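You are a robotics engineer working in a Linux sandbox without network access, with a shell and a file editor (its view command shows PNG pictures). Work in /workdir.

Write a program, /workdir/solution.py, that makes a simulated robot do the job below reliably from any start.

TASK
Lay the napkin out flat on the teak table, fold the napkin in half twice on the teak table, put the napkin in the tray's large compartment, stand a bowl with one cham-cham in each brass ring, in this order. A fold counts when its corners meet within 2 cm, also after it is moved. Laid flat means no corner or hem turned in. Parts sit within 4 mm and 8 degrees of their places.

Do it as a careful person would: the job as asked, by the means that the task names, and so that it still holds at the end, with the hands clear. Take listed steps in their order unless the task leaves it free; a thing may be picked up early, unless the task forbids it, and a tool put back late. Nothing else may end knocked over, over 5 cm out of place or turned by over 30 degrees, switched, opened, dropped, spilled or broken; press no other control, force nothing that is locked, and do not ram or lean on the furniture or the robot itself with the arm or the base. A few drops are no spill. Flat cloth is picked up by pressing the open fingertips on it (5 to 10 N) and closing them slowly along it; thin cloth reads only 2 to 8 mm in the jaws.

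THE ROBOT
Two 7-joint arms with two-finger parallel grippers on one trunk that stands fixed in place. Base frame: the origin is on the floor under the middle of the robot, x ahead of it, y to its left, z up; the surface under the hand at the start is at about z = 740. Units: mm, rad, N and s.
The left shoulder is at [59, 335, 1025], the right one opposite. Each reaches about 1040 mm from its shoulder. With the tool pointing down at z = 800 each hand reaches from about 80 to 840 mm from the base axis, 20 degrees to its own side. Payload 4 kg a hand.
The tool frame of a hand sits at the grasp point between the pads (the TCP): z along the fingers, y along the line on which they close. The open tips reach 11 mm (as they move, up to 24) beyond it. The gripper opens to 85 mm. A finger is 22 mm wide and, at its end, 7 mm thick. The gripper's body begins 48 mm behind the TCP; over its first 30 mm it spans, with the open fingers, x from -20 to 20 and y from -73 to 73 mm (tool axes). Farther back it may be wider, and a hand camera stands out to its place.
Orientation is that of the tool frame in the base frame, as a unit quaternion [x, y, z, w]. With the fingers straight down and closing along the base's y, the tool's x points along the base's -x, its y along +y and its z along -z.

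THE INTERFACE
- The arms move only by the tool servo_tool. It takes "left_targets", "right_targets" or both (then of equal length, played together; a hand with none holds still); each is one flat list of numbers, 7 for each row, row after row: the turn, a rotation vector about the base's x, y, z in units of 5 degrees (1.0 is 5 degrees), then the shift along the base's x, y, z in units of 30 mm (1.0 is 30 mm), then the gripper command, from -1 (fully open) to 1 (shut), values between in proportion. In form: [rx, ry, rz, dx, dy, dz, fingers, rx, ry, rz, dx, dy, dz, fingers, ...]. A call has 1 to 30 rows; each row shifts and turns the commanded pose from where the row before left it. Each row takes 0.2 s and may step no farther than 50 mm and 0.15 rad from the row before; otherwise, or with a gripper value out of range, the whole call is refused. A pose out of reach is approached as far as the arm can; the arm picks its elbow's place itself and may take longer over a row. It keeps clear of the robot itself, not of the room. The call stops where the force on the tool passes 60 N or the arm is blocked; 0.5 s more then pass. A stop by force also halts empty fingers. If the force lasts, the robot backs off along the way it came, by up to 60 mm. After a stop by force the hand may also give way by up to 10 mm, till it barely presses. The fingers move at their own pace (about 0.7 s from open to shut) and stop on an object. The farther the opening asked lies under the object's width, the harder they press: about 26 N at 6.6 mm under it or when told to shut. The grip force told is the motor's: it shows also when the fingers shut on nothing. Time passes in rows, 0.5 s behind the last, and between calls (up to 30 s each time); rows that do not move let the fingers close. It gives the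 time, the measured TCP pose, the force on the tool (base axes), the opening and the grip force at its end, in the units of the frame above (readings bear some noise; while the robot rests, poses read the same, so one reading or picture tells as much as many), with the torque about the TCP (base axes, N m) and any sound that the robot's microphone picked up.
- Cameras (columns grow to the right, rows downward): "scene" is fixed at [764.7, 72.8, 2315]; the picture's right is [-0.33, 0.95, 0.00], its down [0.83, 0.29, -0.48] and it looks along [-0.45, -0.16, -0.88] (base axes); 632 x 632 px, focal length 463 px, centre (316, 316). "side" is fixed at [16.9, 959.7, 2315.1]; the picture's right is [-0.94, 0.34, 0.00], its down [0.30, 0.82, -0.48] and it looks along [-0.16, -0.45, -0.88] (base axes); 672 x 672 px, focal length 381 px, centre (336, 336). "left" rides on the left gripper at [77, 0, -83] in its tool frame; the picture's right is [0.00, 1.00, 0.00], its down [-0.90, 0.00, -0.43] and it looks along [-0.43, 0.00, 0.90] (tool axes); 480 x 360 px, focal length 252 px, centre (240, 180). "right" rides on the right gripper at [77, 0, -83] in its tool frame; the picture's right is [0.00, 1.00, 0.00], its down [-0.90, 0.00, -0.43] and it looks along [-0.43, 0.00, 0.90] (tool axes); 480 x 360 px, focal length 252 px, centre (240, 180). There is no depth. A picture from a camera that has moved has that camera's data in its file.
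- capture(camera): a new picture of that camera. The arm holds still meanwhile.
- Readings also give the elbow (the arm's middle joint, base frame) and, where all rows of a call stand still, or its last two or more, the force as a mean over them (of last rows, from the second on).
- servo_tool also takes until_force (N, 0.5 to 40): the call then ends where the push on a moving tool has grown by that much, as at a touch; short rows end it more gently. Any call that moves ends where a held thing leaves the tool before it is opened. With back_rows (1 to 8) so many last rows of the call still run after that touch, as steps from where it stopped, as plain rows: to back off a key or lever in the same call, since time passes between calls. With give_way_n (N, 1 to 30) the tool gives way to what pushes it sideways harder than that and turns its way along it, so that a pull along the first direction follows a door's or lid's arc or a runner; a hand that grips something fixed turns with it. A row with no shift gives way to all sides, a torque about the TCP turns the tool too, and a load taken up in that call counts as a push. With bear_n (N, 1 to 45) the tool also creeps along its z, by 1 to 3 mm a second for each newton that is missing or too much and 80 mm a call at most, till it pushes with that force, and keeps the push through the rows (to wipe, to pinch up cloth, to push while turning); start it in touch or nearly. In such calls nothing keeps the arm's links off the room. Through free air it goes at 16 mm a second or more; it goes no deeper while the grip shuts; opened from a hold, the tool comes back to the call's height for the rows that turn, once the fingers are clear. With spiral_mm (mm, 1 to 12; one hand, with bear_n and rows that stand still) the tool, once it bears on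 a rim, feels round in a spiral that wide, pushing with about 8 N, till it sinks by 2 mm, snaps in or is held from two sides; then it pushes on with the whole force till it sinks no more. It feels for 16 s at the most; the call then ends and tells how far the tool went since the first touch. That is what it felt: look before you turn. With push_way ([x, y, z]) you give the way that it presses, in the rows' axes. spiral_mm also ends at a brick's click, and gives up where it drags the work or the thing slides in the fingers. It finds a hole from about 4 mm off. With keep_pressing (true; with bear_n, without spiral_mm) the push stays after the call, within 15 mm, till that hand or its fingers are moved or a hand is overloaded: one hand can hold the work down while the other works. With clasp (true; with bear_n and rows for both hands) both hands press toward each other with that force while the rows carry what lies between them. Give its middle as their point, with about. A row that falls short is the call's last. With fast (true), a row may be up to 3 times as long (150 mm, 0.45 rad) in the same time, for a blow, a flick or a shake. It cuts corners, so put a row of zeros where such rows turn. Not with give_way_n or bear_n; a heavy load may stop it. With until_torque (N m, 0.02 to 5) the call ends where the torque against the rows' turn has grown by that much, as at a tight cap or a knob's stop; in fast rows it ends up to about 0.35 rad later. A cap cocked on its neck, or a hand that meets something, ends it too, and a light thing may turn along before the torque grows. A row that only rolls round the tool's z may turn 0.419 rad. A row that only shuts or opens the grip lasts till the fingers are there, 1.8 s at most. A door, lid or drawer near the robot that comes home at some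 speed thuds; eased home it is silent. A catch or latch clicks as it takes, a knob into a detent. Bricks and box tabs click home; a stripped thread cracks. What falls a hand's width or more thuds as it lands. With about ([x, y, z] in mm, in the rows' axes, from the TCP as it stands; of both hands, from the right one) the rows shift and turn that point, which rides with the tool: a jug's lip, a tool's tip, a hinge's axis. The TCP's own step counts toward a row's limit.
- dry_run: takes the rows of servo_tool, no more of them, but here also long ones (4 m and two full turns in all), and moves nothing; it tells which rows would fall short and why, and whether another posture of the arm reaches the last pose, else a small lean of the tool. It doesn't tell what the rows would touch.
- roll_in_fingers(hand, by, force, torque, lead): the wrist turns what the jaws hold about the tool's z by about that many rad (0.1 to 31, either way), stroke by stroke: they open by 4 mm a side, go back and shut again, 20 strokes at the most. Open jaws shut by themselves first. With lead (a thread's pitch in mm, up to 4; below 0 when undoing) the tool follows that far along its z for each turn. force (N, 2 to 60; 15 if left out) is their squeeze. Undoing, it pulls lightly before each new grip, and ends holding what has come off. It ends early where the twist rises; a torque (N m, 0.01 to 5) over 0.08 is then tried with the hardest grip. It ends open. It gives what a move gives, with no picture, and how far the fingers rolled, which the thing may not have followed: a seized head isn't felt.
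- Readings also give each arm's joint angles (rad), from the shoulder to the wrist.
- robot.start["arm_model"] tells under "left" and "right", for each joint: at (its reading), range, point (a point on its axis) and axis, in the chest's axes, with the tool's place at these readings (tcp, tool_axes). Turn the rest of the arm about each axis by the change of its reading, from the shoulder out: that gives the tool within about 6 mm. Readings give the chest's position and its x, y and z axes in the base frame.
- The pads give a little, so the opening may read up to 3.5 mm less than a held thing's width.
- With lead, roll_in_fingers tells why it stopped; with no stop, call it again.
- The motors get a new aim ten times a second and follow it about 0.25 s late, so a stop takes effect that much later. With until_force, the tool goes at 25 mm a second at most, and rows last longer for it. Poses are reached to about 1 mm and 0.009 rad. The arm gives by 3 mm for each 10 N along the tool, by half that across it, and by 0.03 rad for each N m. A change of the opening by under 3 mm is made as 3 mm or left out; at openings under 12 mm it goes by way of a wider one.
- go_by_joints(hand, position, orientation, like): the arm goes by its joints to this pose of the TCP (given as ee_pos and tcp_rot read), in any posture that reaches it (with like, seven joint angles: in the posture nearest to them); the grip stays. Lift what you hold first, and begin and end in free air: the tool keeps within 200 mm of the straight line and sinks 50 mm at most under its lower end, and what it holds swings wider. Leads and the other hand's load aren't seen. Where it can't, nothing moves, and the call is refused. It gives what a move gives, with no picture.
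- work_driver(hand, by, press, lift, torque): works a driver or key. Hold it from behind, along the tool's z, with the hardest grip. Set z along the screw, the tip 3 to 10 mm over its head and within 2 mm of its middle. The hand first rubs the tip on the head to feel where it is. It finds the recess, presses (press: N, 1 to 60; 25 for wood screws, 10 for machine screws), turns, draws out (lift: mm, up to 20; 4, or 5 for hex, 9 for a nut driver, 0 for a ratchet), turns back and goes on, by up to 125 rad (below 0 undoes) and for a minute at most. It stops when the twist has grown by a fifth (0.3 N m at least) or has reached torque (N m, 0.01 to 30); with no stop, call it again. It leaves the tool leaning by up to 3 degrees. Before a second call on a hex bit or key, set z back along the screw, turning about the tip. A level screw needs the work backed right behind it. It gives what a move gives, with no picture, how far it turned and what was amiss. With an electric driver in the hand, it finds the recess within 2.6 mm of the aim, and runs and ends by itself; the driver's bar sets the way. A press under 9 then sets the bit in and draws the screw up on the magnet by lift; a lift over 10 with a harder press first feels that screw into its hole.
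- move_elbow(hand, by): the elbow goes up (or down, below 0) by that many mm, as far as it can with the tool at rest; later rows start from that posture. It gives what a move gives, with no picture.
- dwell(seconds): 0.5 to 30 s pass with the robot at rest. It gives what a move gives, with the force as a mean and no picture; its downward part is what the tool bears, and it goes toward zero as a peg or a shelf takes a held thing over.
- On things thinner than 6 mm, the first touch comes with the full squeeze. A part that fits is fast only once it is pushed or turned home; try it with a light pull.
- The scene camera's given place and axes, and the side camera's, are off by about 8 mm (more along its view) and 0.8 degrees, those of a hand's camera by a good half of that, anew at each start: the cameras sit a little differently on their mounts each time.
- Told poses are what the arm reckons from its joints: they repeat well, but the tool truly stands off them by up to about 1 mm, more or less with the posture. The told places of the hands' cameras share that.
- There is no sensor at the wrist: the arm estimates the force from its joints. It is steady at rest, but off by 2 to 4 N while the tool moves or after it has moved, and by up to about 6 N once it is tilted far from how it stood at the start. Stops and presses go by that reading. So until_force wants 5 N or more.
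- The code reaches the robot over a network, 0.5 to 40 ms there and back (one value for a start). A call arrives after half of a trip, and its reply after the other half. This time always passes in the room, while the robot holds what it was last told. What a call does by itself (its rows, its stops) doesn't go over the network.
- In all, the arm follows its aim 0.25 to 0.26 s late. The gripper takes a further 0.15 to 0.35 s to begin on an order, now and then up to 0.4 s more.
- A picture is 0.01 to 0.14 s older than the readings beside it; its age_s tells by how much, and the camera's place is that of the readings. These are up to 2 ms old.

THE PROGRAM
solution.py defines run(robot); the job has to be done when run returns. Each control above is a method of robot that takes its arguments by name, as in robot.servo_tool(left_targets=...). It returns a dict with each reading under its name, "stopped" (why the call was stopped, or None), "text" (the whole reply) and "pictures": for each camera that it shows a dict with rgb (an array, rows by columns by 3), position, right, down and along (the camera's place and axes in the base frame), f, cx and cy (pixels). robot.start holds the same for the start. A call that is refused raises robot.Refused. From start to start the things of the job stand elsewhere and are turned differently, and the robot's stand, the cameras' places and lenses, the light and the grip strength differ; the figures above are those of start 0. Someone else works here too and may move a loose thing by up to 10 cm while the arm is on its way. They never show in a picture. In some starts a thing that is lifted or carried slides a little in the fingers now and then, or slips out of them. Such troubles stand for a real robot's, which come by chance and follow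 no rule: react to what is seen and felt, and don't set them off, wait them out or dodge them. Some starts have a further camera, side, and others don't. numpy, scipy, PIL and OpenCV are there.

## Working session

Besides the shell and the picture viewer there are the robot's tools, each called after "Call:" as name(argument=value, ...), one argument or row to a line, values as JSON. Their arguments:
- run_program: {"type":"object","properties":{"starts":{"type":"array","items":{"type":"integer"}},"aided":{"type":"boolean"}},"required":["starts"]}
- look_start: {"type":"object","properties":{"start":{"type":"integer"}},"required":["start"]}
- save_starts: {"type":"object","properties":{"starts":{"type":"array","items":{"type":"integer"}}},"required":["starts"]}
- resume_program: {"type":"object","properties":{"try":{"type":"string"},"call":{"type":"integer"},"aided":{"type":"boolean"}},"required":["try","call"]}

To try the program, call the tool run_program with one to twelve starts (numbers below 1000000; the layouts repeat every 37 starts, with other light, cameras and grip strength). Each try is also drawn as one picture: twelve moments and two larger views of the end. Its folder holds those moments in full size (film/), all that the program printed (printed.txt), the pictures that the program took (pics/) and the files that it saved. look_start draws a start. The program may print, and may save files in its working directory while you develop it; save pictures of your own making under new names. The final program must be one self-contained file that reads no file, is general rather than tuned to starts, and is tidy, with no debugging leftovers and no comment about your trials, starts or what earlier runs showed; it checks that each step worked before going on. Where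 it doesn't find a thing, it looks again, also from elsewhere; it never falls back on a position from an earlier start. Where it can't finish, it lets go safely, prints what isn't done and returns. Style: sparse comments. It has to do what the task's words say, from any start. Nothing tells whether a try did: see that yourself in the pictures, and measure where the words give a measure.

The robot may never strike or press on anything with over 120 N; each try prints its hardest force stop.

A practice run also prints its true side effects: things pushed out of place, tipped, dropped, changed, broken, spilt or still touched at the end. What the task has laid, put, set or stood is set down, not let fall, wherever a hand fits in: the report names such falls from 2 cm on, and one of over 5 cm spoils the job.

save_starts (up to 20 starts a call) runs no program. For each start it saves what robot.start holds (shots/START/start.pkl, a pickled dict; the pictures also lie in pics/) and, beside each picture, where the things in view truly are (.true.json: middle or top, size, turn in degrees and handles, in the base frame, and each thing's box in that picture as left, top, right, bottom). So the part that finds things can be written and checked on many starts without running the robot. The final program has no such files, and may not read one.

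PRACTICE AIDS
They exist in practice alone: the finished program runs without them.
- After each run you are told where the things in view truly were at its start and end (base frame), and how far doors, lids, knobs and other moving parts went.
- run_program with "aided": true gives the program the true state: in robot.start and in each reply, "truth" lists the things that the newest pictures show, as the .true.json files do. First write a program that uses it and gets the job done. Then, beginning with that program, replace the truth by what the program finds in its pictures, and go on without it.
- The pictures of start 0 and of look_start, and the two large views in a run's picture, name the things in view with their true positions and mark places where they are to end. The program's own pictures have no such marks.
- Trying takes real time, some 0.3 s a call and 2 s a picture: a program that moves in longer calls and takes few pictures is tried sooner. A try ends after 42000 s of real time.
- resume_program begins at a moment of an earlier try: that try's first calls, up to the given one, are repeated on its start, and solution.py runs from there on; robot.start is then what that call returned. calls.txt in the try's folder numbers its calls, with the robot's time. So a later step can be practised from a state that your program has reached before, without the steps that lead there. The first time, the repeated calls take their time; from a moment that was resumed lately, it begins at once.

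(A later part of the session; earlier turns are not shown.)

```bash
cd /workdir; cat dev/p2.py dev/p3.py
```

```text
# ---------------------------------------------------------------- arms

def pose(xy, z, yaw, width, lean=(0, 0)):
    """Place of the fingertips, turn about the vertical, lean of the fingers toward x and y (degrees), and opening."""
    return np.array([xy[0], xy[1], z, yaw, lean[0], lean[1], width], float)


def changed(p, shift=(0, 0), z=None, width=None):
    return pose(p[:2] + shift, p[2] if z is None else z, p[3], p[6] if width is None else width, p[4:6])


def tool_frame(p):
    turn = Rotation.from_rotvec(np.radians([p[5], -p[4], 0])) * Rotation.from_euler('z', p[3], degrees=True) * DOWN
    beyond = np.sqrt(57 ** 2 - (p[6] / 2 - 6.3) ** 2) - 32.7
    return p[:3] - beyond * turn.apply([0, 0, 1]), turn


def posture(hand, p):
    """Joint angles for a pose with the elbow up, or None where the pose is out of easy reach."""
    tcp, turn = tool_frame(p)
    fingers = turn.apply([0, 0, 1])
    wrist = tcp - WRIST * fingers - SHOULDER[hand]
    span = norm(wrist)
    if not 265 < span < 716:
        return None
    upper = np.arccos(wrist[2] / span) - np.arccos((UPPER_ARM ** 2 + span ** 2 - FOREARM ** 2) / (2 * UPPER_ARM * span))
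    elbow = np.arccos((span ** 2 - UPPER_ARM ** 2 - FOREARM ** 2) / (2 * UPPER_ARM * FOREARM))
    bend = np.arccos(np.clip(np.append(np.sin(upper + elbow) * unit(wrist[:2]), np.cos(upper + elbow)) @ fingers, -1, 1))
    if bend > np.radians(107):
        return None
    swing, roll = SIDE[hand] * np.radians([heading(wrist), p[3] - heading(wrist)])
    return np.array([-swing, upper, 0, elbow, 0, bend, np.pi - roll])


def reaches(hand, p):
    return posture(hand, p) is not None


def leaned(hand, p, along=None, most=66):
    """The pose with the least extra lean that brings it into reach."""
    along = unit(p[:2] - SHOULDER[hand][:2]) if along is None else along
    for lean in sorted(range(-most, most + 1, 2), key=abs):
        tried = pose(p, p[2], p[3], p[6], p[4:6] + lean * along)
        if reaches(hand, tried):
            return tried
    raise Trouble(f'a place is out of the {hand} hand\'s reach')


def yaws(hand, xy, yaw, period):
    """All turns of that kind that the wrist can take at this place."""
    outward = heading(np.asarray(xy[:2]) - SHOULDER[hand][:2])
    return [turn for turn in yaw % period + np.arange(-720, 720, period) if 12 < SIDE[hand] * (turn - outward) < 348]


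def nearest(values, to):
    return min(values, key=lambda value: norm(value - to))


def view(hand, at, distance, yaw):
    """An open hand whose camera has this point in the clear part of its picture, as steeply as the arm allows."""
    outward = unit(at[:2] - SHOULDER[hand][:2])
    for lean in sorted(range(-30, 67, 3), key=abs):
        p = pose((0, 0), 0, yaw, OPEN, lean * outward - 10 * way(yaw))
        tcp, turn = tool_frame(p)
        p[:3] = at - turn.apply(CAMERA_AT + distance * np.array([-0.174, 0, 0.985])) - tcp
        if reaches(hand, p):
            return p
    raise Trouble(f'the {hand} camera cannot get a place into view')


def aside(hand):
    return leaned(hand, pose((300, 620 * SIDE[hand]), 1030, 100 * SIDE[hand], OPEN))


def foremost(p):
    """How far ahead the hand's camera, fingers or wrist come."""
    tcp, turn = tool_frame(p)
    return tcp[0] + max(turn.apply([CAMERA_AT, (0, 45, 0), (0, -45, 0), (0, 0, -150), (0, 0, -WRIST)])[:, 0] + (32, 20, 20, 55, 55))


def gap_between(first, second):
    """Room between two upright hands, each taken as discs for its wrist, camera and knuckles."""
    radii = np.array([54, 42, 25, 25])
    discs = [p[:2] + np.array([(0, 0), -77 * way(p[3]), 38 * way(p[3] + 90), 38 * way(p[3] - 90)]) for p in (first, second)]
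    return (np.linalg.norm(discs[0][:, None] - discs[1], axis=-1) - radii - radii[:, None]).min()


class Arms:
    """Both arms, moved through poses. A leg maps hands to poses; it may also give a step (mm) and a least count of rows."""

    def __init__(self, robot):
        self.robot, self.reading = robot, dict(robot.start)
        self.offsets = {hand: mount_offset(robot.start['pictures'][hand]) for hand in HANDS}
        self.pose = {hand: self.measured(hand, OPEN) for hand in HANDS}
        self.drift, self.wall = {}, np.inf

    def measured(self, hand, width):
        turn, tcp = Rotation.from_quat(self.reading[hand + '_tcp_rot']), np.array(self.reading[hand + '_ee_pos'])
        fingers = turn.apply([0, 0, 1])
        p = pose((0, 0), 0, 0, width, np.degrees(np.arccos(np.clip(-fingers[2], -1, 1))) * unit(fingers[:2]))
        origin, unturned = tool_frame(p)
        yaw = np.degrees((turn * unturned.inv()).as_rotvec() @ -fingers)
        rough = heading(tcp - WRIST * fingers - SHOULDER[hand])
        rough += SIDE[hand] * (180 - np.degrees(self.reading[hand + '_joint angles'][6]))
        p[:4] = *(tcp - origin), yaw + 360 * round((rough - yaw) / 360)
        return p

    def width(self, hand):
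        return self.reading[hand + '_grip_width']

    def force(self, hand):
        return np.array(self.reading[hand + '_ft_force'])

    def look(self, hand, past_fingers=False):
        return Shot(self.robot.capture(camera=hand)['pictures'][hand], self.offsets[hand], past_fingers)

    def move(self, *legs, rest=0):
        hands = [hand for hand in HANDS if any(hand in leg for leg in legs)]
        path = [{hand: self.pose[hand] for hand in hands}]
        for leg in legs:
            start = path[-1]
            change = {hand: leg.get(hand, start[hand]) - start[hand] for hand in hands}
            shift = max(norm(tool_frame(start[hand] + change[hand])[0] - tool_frame(start[hand])[0]) for hand in hands)
            turn = max(abs(change[hand][3]) + norm(change[hand][4:6]) for hand in hands)
            count = int(np.ceil(max(leg.get('rows', 1), shift / leg.get('step', 43), turn / 8.4)))
            path += [{hand: start[hand] + change[hand] * (k + 1) / count for hand in hands} for k in range(count)]
        if any(foremost(p) > max(self.wall, foremost(path[0][hand])) for poses in path for hand, p in poses.items()):
            raise Trouble('a hand would come too near the wall')
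        path += path[-1:] * rest
        for first in range(0, len(path) - 1, 30):
            self.play(path[first:first + 31])
        self.drift.update({hand: 0.7 * (self.reading[hand + '_ee_pos'] - tool_frame(p)[0]).clip(-5, 5)
                           for hand, p in path[-1].items() if rest and p[2] > CLOTH + 20})

    def play(self, path):
        rows = {}
        for hand in path[0]:
            frames = [tool_frame(poses[hand]) for poses in path]
            frames[0] = frames[0][0] + self.drift.pop(hand, 0), frames[0][1]
            rows[hand + '_targets'] = [
                float(value) for (here, turn), (there, new_turn), poses in zip(frames, frames[1:], path[1:])
                for value in (*(new_turn * turn.inv()).as_rotvec(degrees=True) / 5, *(there - here) / 30,
                              np.clip(1 - 2 * poses[hand][6] / OPEN, -1, 1))]
        self.follow(path[-1], self.robot.servo_tool, **rows)

    def follow(self, targets, control, **arguments):
        try:
            self.reading.update(control(**arguments))
        except self.robot.Refused as refusal:
            raise Trouble(f'a move was refused: {refusal}') from None
        short = any(norm(tool_frame(p)[0] - self.reading[hand + '_ee_pos']) > 12 for hand, p in targets.items())
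        if short or self.reading['stopped'] or 'out of reach' in self.reading['text']:
            self.pose.update({hand: self.measured(hand, p[6]) for hand, p in targets.items()})
            raise Trouble(self.reading['stopped'] or 'a hand fell short')
        self.pose.update(targets)

    def route(self, start, targets):
        """Legs along straight lines, leaning where the way leaves easy reach."""
        count = 1 + int(max(norm(p[:3] - start[hand][:3]) for hand, p in targets.items()) / 130)
        return [{hand: leaned(hand, start[hand] + (p - start[hand]) * (k + 1) / count) for hand, p in targets.items()}
                for k in range(count)]

    def travel(self, targets):
        """Takes empty hands over all that is on the table. A hand with no target steps aside."""
        targets = {hand: targets.get(hand, aside(hand)) for hand in HANDS}

        def high(poses):
            return {hand: leaned(hand, changed(p, z=max(p[2], CLEAR))) for hand, p in poses.items()}

        if min(p[2] for p in self.pose.values()) < CLEAR - 1:
            self.move(high(self.pose))
        above = high(targets)
        try:
            self.move(*self.route(self.pose, above), rest=1)
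            astray = [hand for hand in HANDS if abs(self.reading[hand + '_joint angles'][2]) > 1.5]
        except Trouble:
            astray = sorted(HANDS, key=lambda hand: SIDE[hand] * (self.pose[hand][1] - above[hand][1]))
        for hand in astray:
            tcp, turn = tool_frame(above[hand])
            self.drift.pop(hand, None)
            self.follow({hand: above[hand]}, self.robot.go_by_joints, hand=hand, position=tcp.tolist(),
                        orientation=turn.as_quat().tolist(), like=posture(hand, above[hand]).tolist())
        if astray or min(p[2] for p in targets.values()) < CLEAR:
            self.move(targets, rest=2)


# ---------------------------------------------------------------- the table

class Scene:
    """What was last seen on the teak table."""

    def __init__(self, arms):
        self.arms = arms
        self.table = self.tray = self.plate = self.napkin = None
        self.bowls, self.shots, self.serving = [], [], False

    def look_pair(self, centre, spread, distance):
        self.arms.travel({hand: view(hand, np.array([centre[0], centre[1] + spread * side, TABLE]), distance, 90 * side)
                          for hand, side in SIDE.items()})
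        return [self.arms.look(hand) for hand in HANDS]

    def look_at(self, hand, at, distance, yaw=None):
        """A plan of the level of this point, from a camera above it."""
        if yaw is None:
            yaw = nearest(yaws(hand, at, self.arms.pose[hand][3], 10), self.arms.pose[hand][3])
        self.arms.travel({hand: view(hand, at, distance, yaw)})
        return Plan([self.arms.look(hand)], at[2], at, 0.5 * distance, distance / 300)

    def look_wide(self, centre):
        self.shots += self.look_pair((np.clip(centre[0] - 60, 450, 640), np.clip(centre[1], -280, 330)), 300, 500)

    def find_top(self):
        """Looks down from above the table's middle, as far as that is known, until the middle stays where it is."""
        first = [Shot(self.arms.robot.start['pictures'][hand], self.arms.offsets[hand]) for hand in HANDS]
        aim = None
        for blind in ((600, 0), (600, -250), (600, 300), (450, 0)):
            self.table = find_table(Plan(self.shots + first, TABLE, (600, 0), (500, 900), 4))
            centre = blind if self.table is None else self.table.mean(0)
            if aim is not None and norm(np.subtract(centre, aim)) < 90:
                return
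            aim = centre
            self.look_wide(aim)
        if self.table is None:
            raise Trouble('the teak table cannot be found')

    def survey(self):
        self.shots = []
        for shift in ((0, 0), (-120, 50), (120, -50)):
            if self.table is None:
                self.find_top()
            else:
                self.look_wide(self.table.mean(0) + shift)
            self.arms.wall = self.table[1, 0] + 5
            near = self.table.mean(0) - (70, 0) + shift if self.napkin is None or any(shift) else self.napkin
            self.shots += self.look_pair(near, 95, 340)
            missing = self.take_stock()
            if not missing:
                return
        raise Trouble(f'{missing} cannot be found')

    def take_stock(self):
        """Finds the things in the survey's shots; tells what is missing."""
        area = self.table.mean(0), (self.table[1] - self.table[0]) / 2 + 30, 1.5
        plan = Plan(self.shots, TRAY_RIM, *area)
        tray, plates = find_tray(plan, inside(self.table, plan.xy, 20)), find_dishes(plan, PLATE_RADIUS, inside(self.table, plan.xy, 30))
        if tray is None or not plates:
            return 'the tray' if plates else 'the plate'
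        self.tray, self.plate = tray, plates[0]
        plan = Plan(self.shots, TABLE + BOWL_HEIGHT, *area)
        bowls = find_dishes(plan, BOWL_RADIUS, inside(self.table, plan.xy, 15) & ~plan.within(self.plate, 90))
        bowls = [bowl for bowl in bowls if self.serving or not inside(tray, bowl)]
        if len(bowls) < 2:
            return 'a bowl'
        self.bowls = bowls[:2]
        plan = Plan(self.shots, CLOTH, *area)
        try:
            self.napkin = Cloth(plan, self.off_dishes(plan)).centre
        except Trouble:
            return 'the napkin'

    def dishes(self):
        return [(self.plate, PLATE_RADIUS)] + [(bowl, BOWL_RADIUS) for bowl in self.bowls]

    def off_dishes(self, plan):
        return np.all([inside(self.table, plan.xy, -20)] + [~plan.within(c, radius + 6) for c, radius in self.dishes()], 0)

    def disturbed(self, shots, cloth):
        """Whether a dish or the tray shows where there was none."""
        for z, radius, known in ((PLATE_RIM, PLATE_RADIUS, [self.plate]), (TABLE + BOWL_HEIGHT, BOWL_RADIUS, self.bowls)):
            plan = Plan(shots, z, self.napkin, 300, 1.5)
            allowed = inside(self.table, plan.xy, 20) & ~inside(self.tray, plan.xy) & (cloth.plan.at(cloth.mask, plan.xy) < 0.5)
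            found = find_dishes(plan, radius, allowed & (radius == PLATE_RADIUS or ~plan.within(self.plate, 90)))
            if any(norm(nearest(known, centre) - centre) > 25 for centre in found):
                return True
        return (plan.teal & inside(self.table, plan.xy) & ~inside(self.tray, plan.xy, -25)).sum() * plan.scale ** 2 > 1500

    def look_at_napkin(self, shots=None):
        for distance in (340, 340, 440, 520, 340):
            if distance > 500:
                self.survey()
            shots = shots or self.look_pair(self.napkin, 0.28 * distance, distance)
            with contextlib.suppress(Trouble):
                plan = Plan(shots, CLOTH, self.napkin, 260, 1.0)
                cloth = Cloth(plan, self.off_dishes(plan))
                self.napkin = cloth.centre
                if cloth.whole:
                    if self.disturbed(shots, cloth):
                        self.survey()
                    return cloth
            shots = None
        raise Trouble('the napkin cannot be seen whole')

    def floor(self, xy):
        if inside(self.tray, xy):
            return TRAY_FLOOR
        return PLATE_FLOOR if norm(xy - self.plate) < PLATE_RADIUS - 10 else TABLE

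    def free(self, xy, margin):
        """Whether a place is this far from the table's edges, the dishes and the tray's walls."""
        low, high = self.tray
        compartment = np.array([(high[0] - TRAY_SIZE[1], low[1]), high])
        return (inside(self.table, xy, margin) and all(norm(xy - centre) > radius + margin for centre, radius in self.dishes())
                and (not inside(self.tray, xy, -margin) or inside(compartment, xy, margin + 6)))

    def free_spot(self, bowl, hands, near, leftmost=-np.inf):
        """The free place nearest to a point where these hands can stand and take this bowl."""
        spots = np.mgrid[tuple(slice(low + 65, high - 65, 10) for low, high in self.table.T)].reshape(2, -1).T
        good = ~inside(self.tray, spots, -70) & (spots[:, 1] > leftmost)
        others = [dish for dish in self.dishes() if norm(dish[0] - bowl) > 30]
        for centre, radius in others + ([] if inside(self.tray, self.napkin) else [(self.napkin, 130)]):
            good &= np.linalg.norm(spots - centre, axis=1) > radius + BOWL_RADIUS + 25
        for hand in hands:
            good &= abs(np.linalg.norm(spots - SHOULDER[hand][:2], axis=1) - 485) < 205
        if not good.any():
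            raise Trouble('there is no free place for a bowl')
        return nearest(spots[good], near)


def inside(box, xy, margin=0):
    return ((xy > box[0] + margin) & (xy < box[1] - margin)).all(-1)


def nearer_hand(xy):
    return 'left' if xy[1] > 0 else 'right'


# ---------------------------------------------------------------- bowls and sweets

class Server:
    """Moves the dishes and the cham-chams."""

    def __init__(self, scene):
        self.scene, self.arms = scene, scene.arms
        self.rings, self.taken_from = [], {}

    def find_bowl(self, hand, index, yaw=None):
        """Looks into a bowl and notes its place; tells how many cham-chams it holds."""
        bowls = self.scene.bowls
        for distance in (210, 380, 210):
            rim = self.scene.floor(bowls[index]) + BOWL_HEIGHT
            plan = self.scene.look_at(hand, np.append(bowls[index], rim), distance, yaw)
            found = find_dishes(plan, BOWL_RADIUS, ~plan.within(bowls[1 - index], 50) & ~plan.within(self.scene.plate, 70))
            if found:
                moved, bowls[index] = norm(found[0] - bowls[index]), found[0]
                if moved < 25 and distance < 300:
                    plan = Plan(plan.shots, rim - 14, found[0], 60, 0.8)
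                    return len(find_sweets(plan, plan.within(found[0], 19)))
        raise Trouble('a bowl is not where it was')

    def find_loose_sweet(self):
        """The hand for a cham-cham that is in no bowl, its centre and its heading."""
        scene = self.scene

        def loose(plan):
            allowed = [inside(scene.table, plan.xy)] + [~plan.within(bowl, BOWL_RADIUS + 8) for bowl in scene.bowls]
            return find_sweets(plan, np.all(allowed, 0))

        def places():
            yield scene.plate
            scene.survey()
            plan = Plan(scene.shots, TABLE + 12, scene.table.mean(0), (scene.table[1] - scene.table[0]) / 2, 1.5)
            yield from (centre for centre, _ in loose(plan))
            yield from (scene.plate, *scene.bowls, (scene.plate + np.mean(scene.bowls, 0)) / 2)

        for place in places():
            hand = nearer_hand(place + (0, 100))
            for distance in (270, 190, 190):
                found = loose(scene.look_at(hand, np.append(place, scene.floor(place) + SWEET_HEIGHT / 2), distance))
                if not found:
                    break
                centre, along = min(found, key=lambda sweet: norm(sweet[0] - place))
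                if distance < 200 and norm(centre - place) < 15:
                    return hand, centre, along
                place = centre
        raise Trouble('no loose cham-cham can be found')

    def take(self, hand, grip, squeezed, thickness):
        """Comes down round a thing, grips it and lifts it just clear of the dishes."""
        arms = self.arms
        above = leaned(hand, changed(grip, z=TABLE + 65))
        arms.move({hand: above}, {hand: changed(grip, z=grip[2] + 22), 'step': 22}, {hand: grip, 'step': 11})
        self.taken_from[hand] = grip
        arms.move({hand: changed(grip, width=squeezed), 'rows': 3}, rest=2)
        if abs(arms.width(hand) - thickness) > 4:
            raise Trouble('the grip missed')
        lift = TABLE + CARRY - self.scene.floor(grip[:2])
        arms.move({hand: changed(grip, z=grip[2] + lift, width=squeezed), 'step': 14})

    def carry(self, hand, to):
        arms = self.arms
        thickness = arms.width(hand)
        arms.move(*(dict(leg, step=32) for leg in arms.route(arms.pose, {hand: to})), rest=2)
        if arms.width(hand) < thickness - 2:
            raise Trouble('a thing has slipped out')

    def set_down(self, hand, at):
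        held = self.arms.pose[hand][6]
        self.arms.move({hand: changed(at, z=at[2] + 7, width=held), 'step': 14},
                       {hand: changed(at, width=held), 'step': 4}, rest=2)
        self.taken_from.pop(hand, None)
        self.arms.move({hand: at, 'rows': 3}, {}, {hand: changed(at, z=at[2] + 30), 'step': 15})

    def put_back(self):
        """Returns whatever a hand still holds to where it came from."""
        for hand, grip in list(self.taken_from.items()):
            del self.taken_from[hand]
            held = self.arms.pose[hand]
            if self.arms.width(hand) > held[6] + 1.5:
                height = grip[2] + TABLE + CARRY - self.scene.floor(grip[:2])
                self.arms.move({hand: changed(held, z=height), 'step': 14})
                self.carry(hand, changed(grip, z=height, width=held[6]))
                self.set_down(hand, grip)

    def fill(self, index):
        """Sees to it that a bowl holds a cham-cham."""
        scene, arms = self.scene, self.arms
        if self.find_bowl(nearer_hand(scene.bowls[index]), index):
            return
        hand, centre, along = self.find_loose_sweet()
        bowl = scene.bowls[index]
        yaw = nearest(yaws(hand, centre, along, 180), arms.pose[hand][3])
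        grip = leaned(hand, pose(centre, scene.floor(centre) + 5, yaw, 40), most=16)
        arms.travel({hand: changed(grip, z=CLEAR)})
        self.take(hand, grip, SWEET_WIDTH - 3, SWEET_WIDTH)
        yaw = nearest(yaws(hand, bowl, yaw, 10), yaw)
        self.carry(hand, leaned(hand, changed(arms.pose[hand], bowl + 45 * way(yaw) - centre) + (0, 0, 0, yaw - grip[3], 0, 0, 0)))
        plan = Plan([arms.look(hand)], scene.floor(bowl) + BOWL_HEIGHT, bowl, 90, 0.8)
        found = find_dishes(plan, BOWL_RADIUS, plan.within(bowl, 40))
        if not found:
            raise Trouble('a bowl is not where it was')
        scene.bowls[index] = found[0]
        down = leaned(hand, pose(found[0], scene.floor(bowl) + 9.5, yaw, 34), most=16)
        self.carry(hand, changed(down, z=arms.pose[hand][2], width=arms.pose[hand][6]))
        self.set_down(hand, down)
        if not self.find_bowl(hand, index):
            raise Trouble('the cham-cham is not in the bowl')

    def bowl_grips(self, hand, index, goal):
        """Poses for taking a bowl and for standing it at the goal, leaning alike so that it stays level."""
        scene = self.scene
        others = [dish for k, dish in enumerate(scene.dishes()) if k != index + 1]

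        def options(place, lean):
            for yaw in yaws(hand, place, 0, 15):
                grip = pose(place, scene.floor(place) + 15, yaw, OPEN, lean * way(yaw))
                fingers = [place + side * 46 * way(yaw + 90) for side in (1, -1)]
                free = all(norm(finger - centre) > radius + 13 for finger in fingers for centre, radius in others)
                across = not inside(scene.tray, place) or abs(way(yaw)[0]) > 0.6
                if free and across and reaches(hand, grip) and reaches(hand, changed(grip, z=grip[2] + CARRY)):
                    yield grip

        for lean in sorted(range(-15, 16, 3), key=abs):
            pairs = list(itertools.product(options(scene.bowls[index], lean), options(goal, lean)))
            if pairs:
                return min(pairs, key=lambda pair: abs(pair[0][3] - pair[1][3]) + 0.3 * abs(pair[1][3] - 160 * SIDE[hand]))

    def held_at(self, hand):
        """How far the rim of the held bowl lies ahead of the fingertips, or None where it does not show."""
        p = self.arms.pose[hand]
        plan = Plan([self.arms.look(hand, past_fingers=True)], TABLE + CARRY + BOWL_HEIGHT, p, 60, 0.5)
        seen = plan.peaks(plan.ovals(BOWL_RADIUS, BOWL_RADIUS)[0] * plan.within(p[:2], 16), 0.3, 50)
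        return (seen[0] - p[:2]) @ way(p[3]) if seen else None

    def move_bowl(self, hand, index, goal, ring=None):
        scene, arms = self.scene, self.arms
        grips = self.bowl_grips(hand, index, goal)
        if grips:
            sweets = self.find_bowl(hand, index, grips[0][3])
            grips = self.bowl_grips(hand, index, goal)
        if not grips:
            raise Trouble('a bowl cannot be gripped')
        grip, down = grips
        arms.travel({hand: changed(grip, z=CLEAR)})
        self.take(hand, grip, 68, 2 * BOWL_RADIUS)
        held, before = changed(down, z=arms.pose[hand][2], width=68), self.held_at(hand)
        if ring is not None:
            self.carry(hand, leaned(hand, changed(held, 50 * way(held[3]))))
            found = find_rings(Plan([arms.look(hand)], RING_TOP, goal, 85, 0.5))
            if not found or norm(nearest(found, goal) - goal) > 30:
                raise Trouble('a ring is not where it was')
            goal = self.rings[ring] = nearest(found, goal)
        self.carry(hand, changed(held, goal - held[:2]))
        after = self.held_at(hand)
        slide = 0 if after is None else after - np.clip(before or 0, -5, 5)
        self.set_down(hand, changed(down, goal - slide * way(held[3]) - down[:2]))
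        scene.bowls[index] = goal
        if self.find_bowl(hand, index, down[3]) < sweets:
            raise Trouble('a cham-cham has left its bowl')

    def find_places(self):
        """Notes the rings; one that a bowl hides is taken to be where it was, unless the tray has moved."""
        scene = self.scene
        middle = np.array([scene.tray[0, 0] + 55, scene.tray[:, 1].mean(), RING_TOP])
        hand = nearer_hand(middle)
        for yaw in (90, 270, 180):
            self.arms.travel({hand: view(hand, middle, 300, yaw * SIDE[hand])})
            rings = find_rings(Plan([self.arms.look(hand)], RING_TOP, middle, (110, 130), 0.6))
            for bowl in scene.bowls:
                if inside(scene.tray, bowl) and all(norm(bowl - ring) > 50 for ring in rings):
                    rings.append(nearest([ring for ring in self.rings if norm(ring - bowl) < 25] or [bowl], bowl))
            if len(rings) == 2:
                self.rings = sorted(rings, key=lambda ring: ring[1])
                return
        raise Trouble('the rings cannot be found')

    def stand(self, index, ring):
        """Takes a bowl to a ring, by way of the table where no hand reaches both, until it sits in its middle."""
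        scene = self.scene
        for _ in range(4):
            bowl, goal = scene.bowls[index], self.rings[ring]
            hands = [hand for hand in (nearer_hand(goal), OTHER[nearer_hand(goal)]) if self.bowl_grips(hand, index, goal)]
            if not hands:
                self.move_bowl(nearer_hand(bowl), index, scene.free_spot(bowl, HANDS, (bowl + goal) / 2))
                continue
            self.move_bowl(hands[0], index, goal, ring)
            if norm(scene.bowls[index] - self.rings[ring]) < 3.2:
                return
        raise Trouble('a bowl does not sit in its ring')

    def serve(self):
        scene = self.scene
        scene.survey()
        for index in (0, 1):
            self.fill(index)
        self.find_places()
        scene.serving = True
        order = min(((0, 1), (1, 0)), key=lambda order: sum(
            np.sqrt(norm(scene.bowls[index] - ring)) for index, ring in zip(order, self.rings)))
        for ring, index in enumerate(order):
            if norm(scene.bowls[index] - self.rings[ring]) > 3.2:
                self.stand(index, ring)
        for ring, index in enumerate(order):
            sweets = self.find_bowl(nearer_hand(self.rings[ring]), index)
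            if sweets != 1 or norm(scene.bowls[index] - self.rings[ring]) > 6:
                raise Trouble('a ring is not served')

    def push_plate(self, by):
        """Slides the plate to the left with shut fingers."""
        hand = 'left'
        plan = self.scene.look_at(hand, np.append(self.scene.plate, PLATE_RIM), 300, 180)
        found = find_dishes(plan, PLATE_RADIUS)
        if not found or norm(found[0] - self.scene.plate) > 15:
            raise Trouble('the plate is not where it was')
        start = leaned(hand, pose(found[0] - (0, PLATE_RADIUS + 17), TABLE + 7, 180, 0))
        end = leaned(hand, changed(start, (0, by + 9)))
        self.arms.travel({hand: changed(start, z=CLEAR)})
        self.arms.move({hand: changed(start, z=TABLE + 35)}, {hand: start, 'step': 14}, {hand: end, 'step': 5}, {},
                       {hand: changed(end, (0, -8)), 'step': 8})
        self.scene.plate = found[0] + (0, by)
```

```bash
cd /workdir; cat dev/p4.py
```

```text
# ---------------------------------------------------------------- the napkin

def raised(poses, by, width=None, **pace):
    return dict({hand: changed(p, z=p[2] + by, width=width) for hand, p in poses.items()}, **pace)


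def upright(hand, p):
    """The pose, leaning only so that both fingertips stay equally high, with their lowest edge at its height."""
    p = leaned(hand, p, way(p[3]), 2 * max(0, int(20 - norm(p[4:6]) / 2)))
    return changed(p, z=p[2] + FINGER / 2 * abs(tool_frame(p)[1].as_matrix()[2, 0]))


def first_possible(plan, options):
    for option in options[:-1]:
        with contextlib.suppress(Trouble):
            return plan(*option)
    return plan(*options[-1])


class Hold:
    """The hands that hold the napkin, moved as one."""

    def __init__(self, grips, may_lean=None):
        self.centre, self.may_lean = np.mean([p[:2] for p in grips.values()], 0), may_lean
        self.grips = {hand: changed(p, -self.centre) for hand, p in grips.items()}

    def but(self, wider=0.0, turn=0.0, splay=0.0):
        """The same hold, with the hands farther apart, turned, or leaning toward their own sides."""
        spin = np.array([way(turn), way(turn + 90)])
        return Hold({hand: pose((p[:2] + wider * unit(p[:2])) @ spin, 0, p[3] + turn, 0, p[4:6] @ spin - (0, SIDE[hand] * splay))
                     for hand, p in self.grips.items()}, self.may_lean)

    def at(self, xy, height, width=0, step=30):
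        leg = {'step': step}
        for hand, p in self.grips.items():
            p = changed(p, xy, CLOTH + height, width)
            p[3] = nearest(yaws(hand, p, p[3], 5), p[3])
            leg[hand] = leaned(hand, p, self.may_lean)
            leg[hand][2] += FINGER / 2 * np.sin(np.radians(norm(leg[hand][4:6]))) + width / 2 * abs(tool_frame(leg[hand])[1].as_matrix()[2, 1])
            if height < 10:
                with contextlib.suppress(Trouble):
                    leg[hand] = upright(hand, p)
        return leg

    def laying(self, end, ahead, hanging, brush, low):
        """Legs that brush the hanging edge along the table, so that it trails, and lay the rest after it."""
        curve = ((0.85, hanging - 20), (0.62, 0.72 * hanging), (0.42, 0.54 * hanging), (0.26, 0.33 * hanging), (0.15, 0.15 * hanging))
        return [self.at(end - (0.85 * hanging + 15 + brush) * ahead, hanging + 14),
                *(self.at(end - (left * hanging + 15) * ahead, height, step=22) for left, height in curve),
                self.at(end - 15 * ahead, low, step=14), self.at(end, low, step=9)]

    def tipping(self, end, ahead):
        """Legs that let a crease go and tip it over."""
        return [dict(self.at(end + 12 * ahead, 13, 24), rows=2), {}, {}, self.at(end + 43 * ahead, 14, 24, step=12),
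                self.at(end + 43 * ahead, 60, 24)]

    def releasing(self, end, ahead, drag):
        """Legs that set the pinches down, draw the corners out of them, and slide on until the cloth behind is smooth."""
        wide = self.but(wider=26)
        return [self.at(end, -1.5, step=7), {}, *(self.but(wider=width / 2).at(end, -1.5, width) for width in range(7, 43, 7)), {}, {},
                wide.at(end, -1.5, 42, step=4), wide.at(end + drag * ahead, -1.5, 42, step=8), {}, wide.at(end + drag * ahead, 60, 42)]


def by_corners(half, hands=HANDS):
    return Hold({hand: pose((0, half * SIDE[hand]), 0, 180 * SIDE[hand], 0) for hand in hands})


class Folder:
    """Spreads, folds and stows the napkin."""

    def __init__(self, scene, server):
        self.scene, self.arms, self.server = scene, scene.arms, server
        self.pushed, self.pulls, self.straight, self.misses, self.tosses = 0.0, 0, 0, 0, 0
        self.folded, self.crease = False, way(180)

    @property
    def front(self):
        """Where the near hem of the flat napkin is to lie."""
        return max(self.scene.table[0, 0] + 35, min(300, self.scene.table[1, 0] - 470))

    def room(self, centre, radius):
        """How wide a lane a dish leaves for the napkin beside the tray."""
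        beside = self.front - 40 - radius < centre[0] < self.front + NAPKIN + 60 + radius
        return centre[1] - radius - self.scene.tray[1, 1] if beside else np.inf

    @property
    def lane(self):
        return self.scene.tray[1, 1] + min(LANE + 25, *(self.room(*dish) for dish in self.scene.dishes())) / 2

    @property
    def middle(self):
        return np.array([self.front + NAPKIN / 2, self.lane])

    @property
    def folding_hand(self):
        return nearer_hand(self.scene.tray[1] + (0, 80))

    @property
    def crease_place(self):
        """Where the first crease is to lie: far enough from the shoulder for a leaning hand to take it."""
        sideways = self.lane - SHOULDER[self.folding_hand][1]
        return np.array([max(self.front + 50, 298 + np.sqrt(max(272 ** 2 - sideways ** 2, 0))), self.lane])

    @property
    def compartment(self):
        low, high = self.scene.tray
        return np.array([high[0] - (high[1] - low[1]) / 2, (low[1] + high[1]) / 2])

    @property
    def rim(self):
        """The middle of the large compartment's rim on the lane's side."""
        return np.array([self.compartment[0], self.scene.tray[1, 1]])

    def clear_lane(self):
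        """Tells whether anything had to be moved."""
        scene, moved = self.scene, False
        for index, bowl in enumerate(scene.bowls):
            if self.room(bowl, BOWL_RADIUS) < LANE - 12:
                hand = nearer_hand(bowl + (0, 200))
                spot = scene.free_spot(bowl, [hand], bowl, scene.tray[1, 1] + LANE + 15 + BOWL_RADIUS)
                self.server.move_bowl(hand, index, spot)
                moved = True
        by = min(LANE - self.room(scene.plate, PLATE_RADIUS), 40 - self.pushed)
        if by > 12:
            self.server.push_plate(by)
            self.pushed, moved = self.pushed + by, True
        return moved

    def grip(self, hand, spot, yaw, width, lean=(0, 0)):
        """A pose with both fingertips on the cloth, clear of the dishes and the tray's walls."""
        tips = [spot + side * (width / 2 + 4) * way(yaw + 90) for side in (1, -1)]
        if not all(self.scene.free(tip, 11) for tip in tips) or not any(abs(turn - yaw) < 1 for turn in yaws(hand, spot, yaw, 360)):
            raise Trouble('the fingers have no room')
        p = pose(spot, CLOTH + self.scene.floor(spot) - TABLE, yaw, width, lean)
        if width:
            return upright(hand, p)
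        p = leaned(hand, p, most=30)
        return changed(p, z=p[2] + FINGER / 2 * np.sin(np.radians(norm(p[4:6]))))

    def hover(self, grips):
        self.arms.travel({hand: leaned(hand, changed(grip, z=CLEAR)) for hand, grip in grips.items()})

    def centred(self, hand, grip):
        """The grip, shifted so that the stripe below the hand runs midway between the fingers."""
        plan = Plan([self.arms.look(hand, past_fingers=True)], CLOTH, grip, 40, 0.5)
        return changed(grip, plan.stripe(grip[:2], way(grip[3] + 90)) - grip[:2])

    def press(self, grips, force):
        """Sets the fingertips on the cloth; gives the poses at which they bear with this force."""
        arms = self.arms
        pressed = {hand: changed(grip, z=grip[2] - 0.33 * force) for hand, grip in grips.items()}
        arms.move(raised(pressed, 28), rest=2)
        unloaded = {hand: arms.force(hand)[2] for hand in grips}
        arms.move(raised(pressed, 6, step=12), pressed, rest=2)
        for hand in grips:
            missing = force - (arms.force(hand)[2] - unloaded[hand])
            pressed[hand] = changed(pressed[hand], z=pressed[hand][2] - np.clip(0.3 * missing, -4, 2) * (abs(missing) > 2))
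        return pressed

    def pinch(self, grips, still=None, least=1.0):
        """Presses the open fingertips on the cloth and closes them along it. Still tells on which side a tip stays put."""
        arms, pressed = self.arms, self.press(grips, PRESS)
        opening = max(grip[6] for grip in grips.values())
        legs = [{hand: changed(p, done * opening / 2 * still[hand] if still else 0, width=(1 - done) * opening)
                 for hand, p in pressed.items()} for done in np.linspace(0, 1, int(opening / 6.5) + 1)]
        arms.move(*legs, rest=2)
        for eased in (0, 1, 2):
            if max(arms.width(hand) for hand in grips) > 3.2:
                arms.move(raised(legs[-1], eased), rest=2)
        with contextlib.suppress(Trouble):
            arms.move(raised(legs[-1], 8, step=8), rest=1)
        self.check_hold(grips, least)
        arms.move(raised(legs[-1], 25, step=9))

    def check_hold(self, hands, least=1.0):
        if min(map(self.arms.width, hands)) < least:
            raise Trouble('the fingers do not hold the cloth')

    def hems(self, cloth):
        """Pairs of tips for the two hands, those most like the ends of the near hem first. With each goes 1, or -1 for a far hem."""
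        pairs = []
        for (first, second), near in itertools.product(itertools.permutations(cloth.corners, 2), (1, -1)):
            chord, arc = first.place - second.place, near * (second.index - first.index) % len(cloth.outline)
            if 110 < norm(chord) < NAPKIN + 25 and chord[1] > 0.2 * norm(chord) and arc < 0.55 * len(cloth.outline):
                cost = abs(arc - NAPKIN) / 150 + 0.8 * (1 - unit(chord)[1]) + 0.001 * (first.place + second.place)[0] - 0.25 * near
                pairs.append((cost - first.likeness - second.likeness, {'left': first, 'right': second}, near))
        return [pair[1:] for pair in sorted(pairs, key=lambda pair: pair[0])]

    def corner_grip(self, hand, tip, yaw, near=1):
        """A pinch that closes along the hem from this tip toward the other hand."""
        side = heading(tip.inward) + 45 * SIDE[hand] * near
        spot = tip.place + 14 * way(side) + FIRST_STRIPE * way(side - 90 * SIDE[hand] * near)
        return self.grip(hand, spot + np.clip(0.4 * (70 - tip.angle), 0, 14) * tip.inward, yaw, PINCH)

    def corner_grips(self, tips, near=1):
        """Pinches for two tips, or None where the hands cannot make them."""
        square = heading(tips['left'].place - tips['right'].place) - 90
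        askew = {hand: wrapped(heading(near * tip.inward) + 45 * SIDE[hand] * near - square) for hand, tip in tips.items()}
        for most in (40, 25):
            with contextlib.suppress(Trouble):
                grips = {hand: self.corner_grip(hand, tip, square + np.clip(askew[hand], -most, most) + 180 * SIDE[hand], near)
                         for hand, tip in tips.items()}
                if (max(map(abs, askew.values())) < most + 20 and gap_between(*grips.values()) > 30
                        and max(map(foremost, grips.values())) < self.arms.wall):
                    return grips

    def pinch_corners(self, grips):
        self.hover(grips)
        self.pinch(grips, {hand: way(grip[3] + 90 * SIDE[hand]) for hand, grip in grips.items()})

    def pulling(self, tips):
        """Where shut fingers start and end that slide two tips apart, or None where the hands cannot do it."""
        scene, starts, ends = self.scene, {}, {}
        along = unit(unit(tips['left'].place - tips['right'].place) + (0, 0.5))
        half = (NAPKIN / 2 - 12) * along
        middle = (tips['left'].place + tips['right'].place) / 2 + 12 * left_of(along)
        middle = np.array([np.clip(middle[0], scene.table[0, 0] + 40 + abs(half[0]), self.front + 220),
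                           np.clip(middle[1], self.lane - 145 + half[1], self.lane + 145 - half[1])])
        with contextlib.suppress(Trouble):
            for hand, tip in tips.items():
                spots = [tip.place + depth * tip.inward for depth in (14, 24, 34, 44)]
                spot = next((spot for spot in spots if scene.free(spot, 16)), spots[0])
                turn = wrapped(heading(along) - 90 - 45 * SIDE[hand] - heading(tip.inward))
                end = middle + SIDE[hand] * half + spot - spots[0]
                yaw = nearest(yaws(hand, end, heading(tip.inward) + turn + 90, 180), 210 * SIDE[hand])
                starts[hand] = self.grip(hand, spot, nearest(yaws(hand, spot, yaw - turn, 5), yaw - turn), 0)
                ends[hand] = self.grip(hand, end, yaw, 0)
            if gap_between(*starts.values()) > 8:
                return starts, ends

    def pull_apart(self, starts, ends):
        self.hover(starts)
        pressed = self.press(starts, 6)
        ends = {hand: changed(ends[hand], z=ends[hand][2] + pressed[hand][2] - starts[hand][2]) for hand in HANDS}
        self.arms.move(pressed, dict(ends, step=9), {}, raised(ends, 30, step=15))

    def stretch(self, half, xy, height):
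        """Takes the hands apart until the cloth between them is just taut."""
        pulls = []
        while half < NAPKIN / 2 - 8:
            half += 4
            self.arms.move(by_corners(half).at(xy, height))
            self.check_hold(HANDS)
            pulls.append((self.arms.force('right')[1] - self.arms.force('left')[1]) / 2)
            tension = pulls[-1] - min(2.2, np.median(pulls[:-1] or [2.2]))
            if tension > 2.3:
                return by_corners(half + (0.6 - tension) / 1.2)
        return by_corners(half)

    def spreading(self, hold, turn, ahead, brush):
        """Legs that turn the hanging napkin and lay it out with its held hem leading."""
        end = self.middle + (NAPKIN / 2 - 34) * ahead
        start = end - (0.85 * HANGING + 15 + brush) * ahead
        if start[0] > self.arms.wall - 120:
            raise Trouble('the wall is too near')
        turned = [hold.but(turn=done * turn, splay=done * 14 * bool(turn)) for done in (0.33, 0.67, 1)]
        legs = [hold.at(self.middle + (k + 1) / 3 * (start - self.middle), NAPKIN + 10, step=22) for k, hold in enumerate(turned)]
        return [*legs, {'rows': 3}, *turned[-1].laying(end, ahead, HANGING, brush, 4), *turned[-1].releasing(end, ahead, 20)]

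    def scraping(self, hold, hand):
        """Legs that draw the corner below this hand out over the tray's rim, which catches it where it is turned under."""
        rim = self.scene.tray[1] - (156 + 22 * SIDE[hand], 0)
        turned = [hold.but(turn=-90 * done, splay=14 * done) for done in (0.33, 0.67, 1)]
        swing = [hold.at(self.middle + (k + 1) / 3 * (rim - (0, 115) - self.middle), NAPKIN + 10, step=22) for k, hold in enumerate(turned)]
        stroke = [turned[-1].at(rim + (0, ahead), HANGING - lower, step=20) for ahead, lower in ((-115, -14), (-40, 20), (50, 70), (200, 70))]
        return [*swing, *stroke, *(hold.at(self.middle, NAPKIN + 10, step=22) for hold in (*turned[::-1], hold))]

    def spread(self, grips, turn, near=1, tucked=None):
        """Hangs the napkin up by two tips and lays it out. Turned, it lies with a side hem toward the robot."""
        self.pinch_corners(grips)
        left, right = (self.arms.pose[hand][:2] for hand in HANDS)
        half, self.scene.napkin = np.clip(norm(left - right) / 2 - 6, 72, 93), self.middle
        self.arms.move(by_corners(half).at((0.35 * (left + right)[0] + 0.3 * self.middle[0], self.lane), 150),
                       by_corners(half).at(self.middle, NAPKIN + 20, step=36))
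        hold = self.stretch(half, self.middle, NAPKIN + 20)
        if tucked:
            with contextlib.suppress(Trouble):
                self.arms.move(*self.scraping(hold, tucked))
        ways = [(hold, side, -near * way(side), brush) for side in (turn, -turn) for brush in (170, 130, 90, 60)
                if brush <= {0: 170, -90: 130, 90: 90}[near * side]]
        self.arms.move(*first_possible(self.spreading, ways))

    def toss(self, cloth):
        """Takes the napkin by its best tip and draws it out, so that it lies in a new way."""
        options = []
        for tip, hand in itertools.product(cloth.corners, HANDS):
            for yaw in yaws(hand, tip.place, heading(tip.inward) + 225 * SIDE[hand], 360):
                with contextlib.suppress(Trouble):
                    options.append((abs(abs(yaw) - 180) / 900 - tip.likeness - tip.pattern, {hand: self.corner_grip(hand, tip, yaw)}))
        options = [grips for _, grips in sorted(options, key=lambda option: option[0])]
        for hand, yaw in itertools.product(HANDS, (180, 90)):
            with contextlib.suppress(Trouble):
                options.append({hand: self.grip(hand, cloth.centre, yaw * SIDE[hand], PINCH)})
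        if not options:
            raise Trouble('the napkin offers no place to pinch')
        grips = options[self.misses % len(options)]
        self.pinch_corners(grips)
        self.draw_out(*grips)

    def draw_out(self, hand):
        """Drags the napkin aslant by one tip, so that a hem from it trails toward the other hand."""
        hold, ahead = by_corners(0, [hand]), way(180 - 38 * SIDE[hand])
        end = np.array([self.front + 40, self.lane + 105 * SIDE[hand]])
        self.scene.napkin = self.middle + (50, 0)
        self.arms.move({OTHER[hand]: aside(OTHER[hand]), hand: leaned(hand, changed(self.arms.pose[hand], z=CLOTH + 250))})
        self.arms.move(*first_possible(hold.laying, [(end, ahead, hanging, 60, 4) for hanging in (330, 250, 170)]), *hold.releasing(end, ahead, 10))

    def let_go(self):
        """Lays down cloth that is still held up."""
        arms = self.arms
        hands = [hand for hand, p in arms.pose.items() if p[6] < 1 and arms.width(hand) > 0.6 and p[2] > CLOTH + 40]
        if len(hands) == 1:
            self.draw_out(*hands)
        elif hands:
            self.scene.napkin = self.middle
            hold = Hold(arms.pose)
            arms.move(hold.at(self.middle + (80, 0), arms.pose['left'][2] - CLOTH), hold.at(self.middle - (100, 0), 14))

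    def open_up(self, cloth):
        """Takes one step toward a flat napkin. A hem hangs straight below a true corner, and the next hang is by that hem."""
        stacked = self.folded and cloth.area < 0.33 * NAPKIN ** 2 and cloth.length() < 270
        for tips, near in self.hems(cloth)[self.misses:6] if self.misses < 3 and not stacked else ():
            grips, pull = self.corner_grips(tips, near), near > 0 and self.pulling(tips)
            chord = norm(tips['left'].place - tips['right'].place)
            heaped = cloth.area < 0.5 * NAPKIN ** 2 and chord < 280 and not self.folded
            if pull and self.pulls < (heaped if grips else 2 - self.folded):
                self.pulls += 1
                return self.pull_apart(*pull)
            if grips:
                clean = all(tip.clean for tip in tips.values()) or chord > 296 and min(tip.square for tip in tips.values()) > 0.65
                clean &= near > 0
                if clean and cloth.tucked() and self.straight < 3:
                    self.pulls, self.straight = 0, self.straight + 1
                    return self.spread(grips, 0, near, cloth.tucked())
                self.pulls, self.straight = 0, self.straight + 1 if clean and self.straight < 2 else 0
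                return self.spread(grips, 0 if self.straight else 90 * SIDE[max(HANDS, key=lambda hand: tips[hand].likeness)], near)
        self.pulls = 0
        self.toss(cloth)

    def attempt(self, step, cloth):
        """Takes a step, recovers if need be, and looks at what came of it."""
        try:
            step(cloth)
            self.misses = 0
        except Trouble as trouble:
            self.misses += 1
            recover(self, trouble)
        return self.scene.look_at_napkin()

    def lay_flat(self):
        self.scene.survey()
        cloth = self.scene.look_at_napkin(None if self.clear_lane() else self.scene.shots[-2:])
        for _ in range(16):
            off = cloth.centre - self.middle
            if cloth.lies_flat() and off[0] < 50 and abs(off[1]) < 40 and abs(cloth.skew()) < 20 and self.misses < 3:
                return cloth
            cloth = self.attempt(self.open_up, cloth)
            if self.clear_lane():
                cloth = self.scene.look_at_napkin()
        raise Trouble('the napkin does not lie flat')

    def fold(self, grips, moves, centre, least=1.0):
        self.pinch(grips, least=least)
        self.folded, self.scene.napkin = True, centre
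        for legs in moves:
            self.arms.move(*legs)

    def halving(self, hold, turn, brush):
        """Legs that lift the napkin by its middle, so that the halves hang together, and lay them down toward the robot."""
        lift, hold = hold.at(hold.centre, HALF_HANGING + 28, step=20), hold.but(turn=turn)
        start, *legs = hold.laying(self.crease_place, way(180), HALF_HANGING, brush, 13)
        if max(foremost(start[hand]) for hand in HANDS) > self.arms.wall - 5:
            raise Trouble('the wall is too near')
        return ([lift, dict(raised({hand: start[hand] for hand in HANDS}, 14), step=20), {'rows': 4}, start, *legs],
                hold.tipping(self.crease_place, way(180)))

    def fold_first(self, cloth):
        near_right, far_right, far_left, near_left = cloth.quadrangle()
        along = unit(far_right + far_left - near_right - near_left)
        middles = {'left': (near_left + far_left) / 2, 'right': (near_right + far_right) / 2}
        grips = {}
        for hand, side in SIDE.items():
            yaw = heading(along) + 90 * side
            grips[hand] = self.grip(hand, middles[hand] - 15 * way(yaw), yaw, PINCH)
        self.hover(grips)
        grips = {hand: self.centred(hand, grip) for hand, grip in grips.items()}
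        moves = first_possible(self.halving, [(Hold(grips), -heading(along), brush) for brush in (110, 90, 70, 50, 30)])
        self.fold(grips, moves, self.crease_place + (50, 0))

    def quartering(self, cloth, hand, lean):
        """The pinch at the napkin's centre, and legs that tip it so that all corners hang straight below, and lay it out.

        On the way the tray's rim combs the lowest layer smooth.
        """
        near_right, far_right, far_left, near_left = cloth.quadrangle()
        out = left_of(unit(near_right + far_right - far_left - near_left))
        spot = (near_right + near_left) / 2 + (9 + 6 * self.misses + FINGER / 2 * np.cos(np.radians(lean))) * out
        grip = self.grip(hand, spot, heading(out) + 180 * SIDE[hand], PINCH, lean * out)
        hold = Hold({hand: pose(spot + 60 * out, 0, grip[3], 0, grip[4:6] - 42 * out)})
        lift, hold = hold.at(hold.centre, QUARTER_HANGING + 28, step=20), hold.but(turn=-heading(out))
        path = ((-150, 195, 22), (-90, 150, 22), (-30, 105, 22), (30, 62, 20), (80, 36, 16), (232, 28, 16), (245, 13, 14), (260, 13, 9))
        return grip, ([lift, hold.at(self.rim - (0, 180), QUARTER_HANGING + 32, step=20), {'rows': 4}],
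                      [hold.at(self.rim + (0, ahead), height, step=step) for ahead, height, step in path],
                      hold.tipping(self.rim + (0, path[-1][0]), way(90)))

    def fold_second(self, cloth):
        hand = self.folding_hand
        grip, moves = first_possible(self.quartering, [(cloth, hand, lean) for lean in (45, 42, 39, 36, 33, 28)])
        self.hover({hand: grip})
        self.crease = way(-45)
        self.fold({hand: self.centred(hand, grip)}, moves, self.rim + (0, 155), least=1.45)

    def smooth(self, cloth):
        """Wipes the top layer from the crease toward its free corner, with a touch that is barely felt at first."""
        corners, self.crease = cloth.square(self.crease)
        crease = self.crease
        across, stroke = HANDED * left_of(crease), 26 if inside(self.scene.tray, cloth.centre) else 42
        spot = corners[1] - 38 * crease + 80 * across
        hand = min(HANDS, key=lambda hand: norm(spot - SHOULDER[hand][:2]))
        start = self.grip(hand, spot, nearest(yaws(hand, spot, heading(across), 180), 180 * SIDE[hand]), 0, -12 * across)
        end = changed(start, stroke * across, z=start[2] + 0.8)
        self.hover({hand: start})
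        self.arms.move(raised({hand: start}, 30), rest=2)
        self.arms.move(raised({hand: start}, 3, step=10), {}, {hand: end, 'step': 5}, raised({hand: end}, 30, step=15))

    def align(self, cloth):
        """Turns and slides the folded napkin under two fingertips, until its second crease faces the compartment."""
        corners, crease = cloth.square(self.crease)
        spot, end = corners.mean(0), self.rim + (0, 125)
        turn = wrapped(90 - 90 * HANDED - heading(crease))
        hand = min(HANDS, key=lambda hand: max(norm(place - SHOULDER[hand][:2]) for place in (spot, end)))
        yaw = nearest(yaws(hand, spot, heading(crease) + 45 * HANDED, 90), 160 * SIDE[hand] - turn / 2)
        start, stop = self.grip(hand, spot, yaw, 70), self.grip(hand, end, yaw + turn, 70)
        self.hover({hand: start})
        pressed = self.press({hand: start}, 5)[hand]
        path = [self.grip(hand, spot + done * (end - spot), yaw + done * turn, 70) for done in np.linspace(0, 1, 9)]
        self.scene.napkin, self.crease = end, way(heading(crease) + turn)
        self.arms.move(*({hand: changed(p, z=p[2] + pressed[2] - start[2]), 'step': 10} for p in path), rest=1)
        with contextlib.suppress(Trouble):
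            self.arms.move(raised({hand: stop}, 30, step=15))

    def stow(self, cloth, off=-8):
        """Scoops up the second crease and draws the napkin over the rim into the large compartment."""
        corners = cloth.square(self.crease)[0]
        crease = unit(corners[1] - corners[0])
        across = HANDED * left_of(crease)
        spot, end = corners[:2].mean(0) + off * crease + 12 * across, self.compartment + (off * HANDED, -66)
        hand = min(HANDS, key=lambda hand: max(norm(place - SHOULDER[hand][:2]) for place in (spot, end)))
        grips = {hand: self.grip(hand, spot, heading(across) - 90 + 180 * SIDE[hand], 40) + (0, 0, 0.5, 0, *(7 * across), 0)}
        self.hover(grips)
        self.pinch(grips, {hand: across})
        hold, self.scene.napkin, self.crease = by_corners(0, [hand]), self.compartment, HANDED * way(0)
        self.arms.move(hold.at((end[0], self.scene.tray[1, 1]), 42, step=12), hold.at(end + (0, 40), 36, step=16), hold.at(end, 14, step=10))
        self.arms.move(dict(hold.at(end - (0, 10), 14, 24), rows=2), {}, {}, hold.at(end - (0, 20), 22, 24, step=8),
                       hold.at(end - (0, 34), 28, 24, step=8), hold.at(end - (0, 34), 70, 24))

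    def stowed(self, cloth):
        return cloth.quartered() and abs(cloth.outline - self.compartment).max() < 108

    def advance(self, step, cloth, before, after):
        """Repeats a step for as long as it leaves the napkin as it was."""
        for _ in range(3):
            cloth = self.attempt(step, cloth)
            if after(cloth):
                return cloth
            if not before(cloth):
                break
        raise Trouble('the napkin does not lie as it should')

    def tidy(self, cloth):
        """Smooths the top layer until it reaches the corners below."""
        for done in range(4):
            if cloth.shortfall(self.crease) < 7 + done or not cloth.quartered():
                break
            cloth = self.attempt(self.smooth, cloth)
        return cloth

    def fold_and_stow(self):
        cloth = self.advance(self.fold_first, self.lay_flat(), Cloth.lies_flat, Cloth.halved)
        cloth = self.advance(self.fold_second, cloth, Cloth.halved, Cloth.quartered)
        cloth = self.tidy(self.attempt(self.align, cloth))
        cloth = self.advance(self.stow, cloth, lambda cloth: cloth.quartered() and not inside(self.scene.tray, cloth.centre), self.stowed)
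        self.tidy(cloth)


def recover(folder, trouble):
    """Sets down what the hands hold and opens them."""
    print('Trying again:', trouble)
    arms = folder.arms
    for step in (folder.server.put_back, folder.let_go):
        with contextlib.suppress(Trouble):
            step()
    for hand in HANDS:
        with contextlib.suppress(Trouble):
            p = arms.pose[hand]
            if p[6] < OPEN:
                arms.move({hand: changed(p, z=p[2] + 3, width=min(OPEN, max(p[6], arms.width(hand) + 12, 34))), 'rows': 2}, rest=2)


def run(robot):
    scene = Scene(Arms(robot))
    server = Server(scene)
    folder = Folder(scene, server)
    for job, tries, name in ((folder.fold_and_stow, TRIES, 'the napkin is not folded twice and in the tray'),
                             (server.serve, 8, 'the bowls are not in the rings with a cham-cham each')):
        for _ in range(tries):
            try:
                job()
                break
            except Trouble as trouble:
                recover(folder, trouble)
        else:
            print('Not done:', name)
    with contextlib.suppress(Trouble):
        scene.arms.travel({})
```

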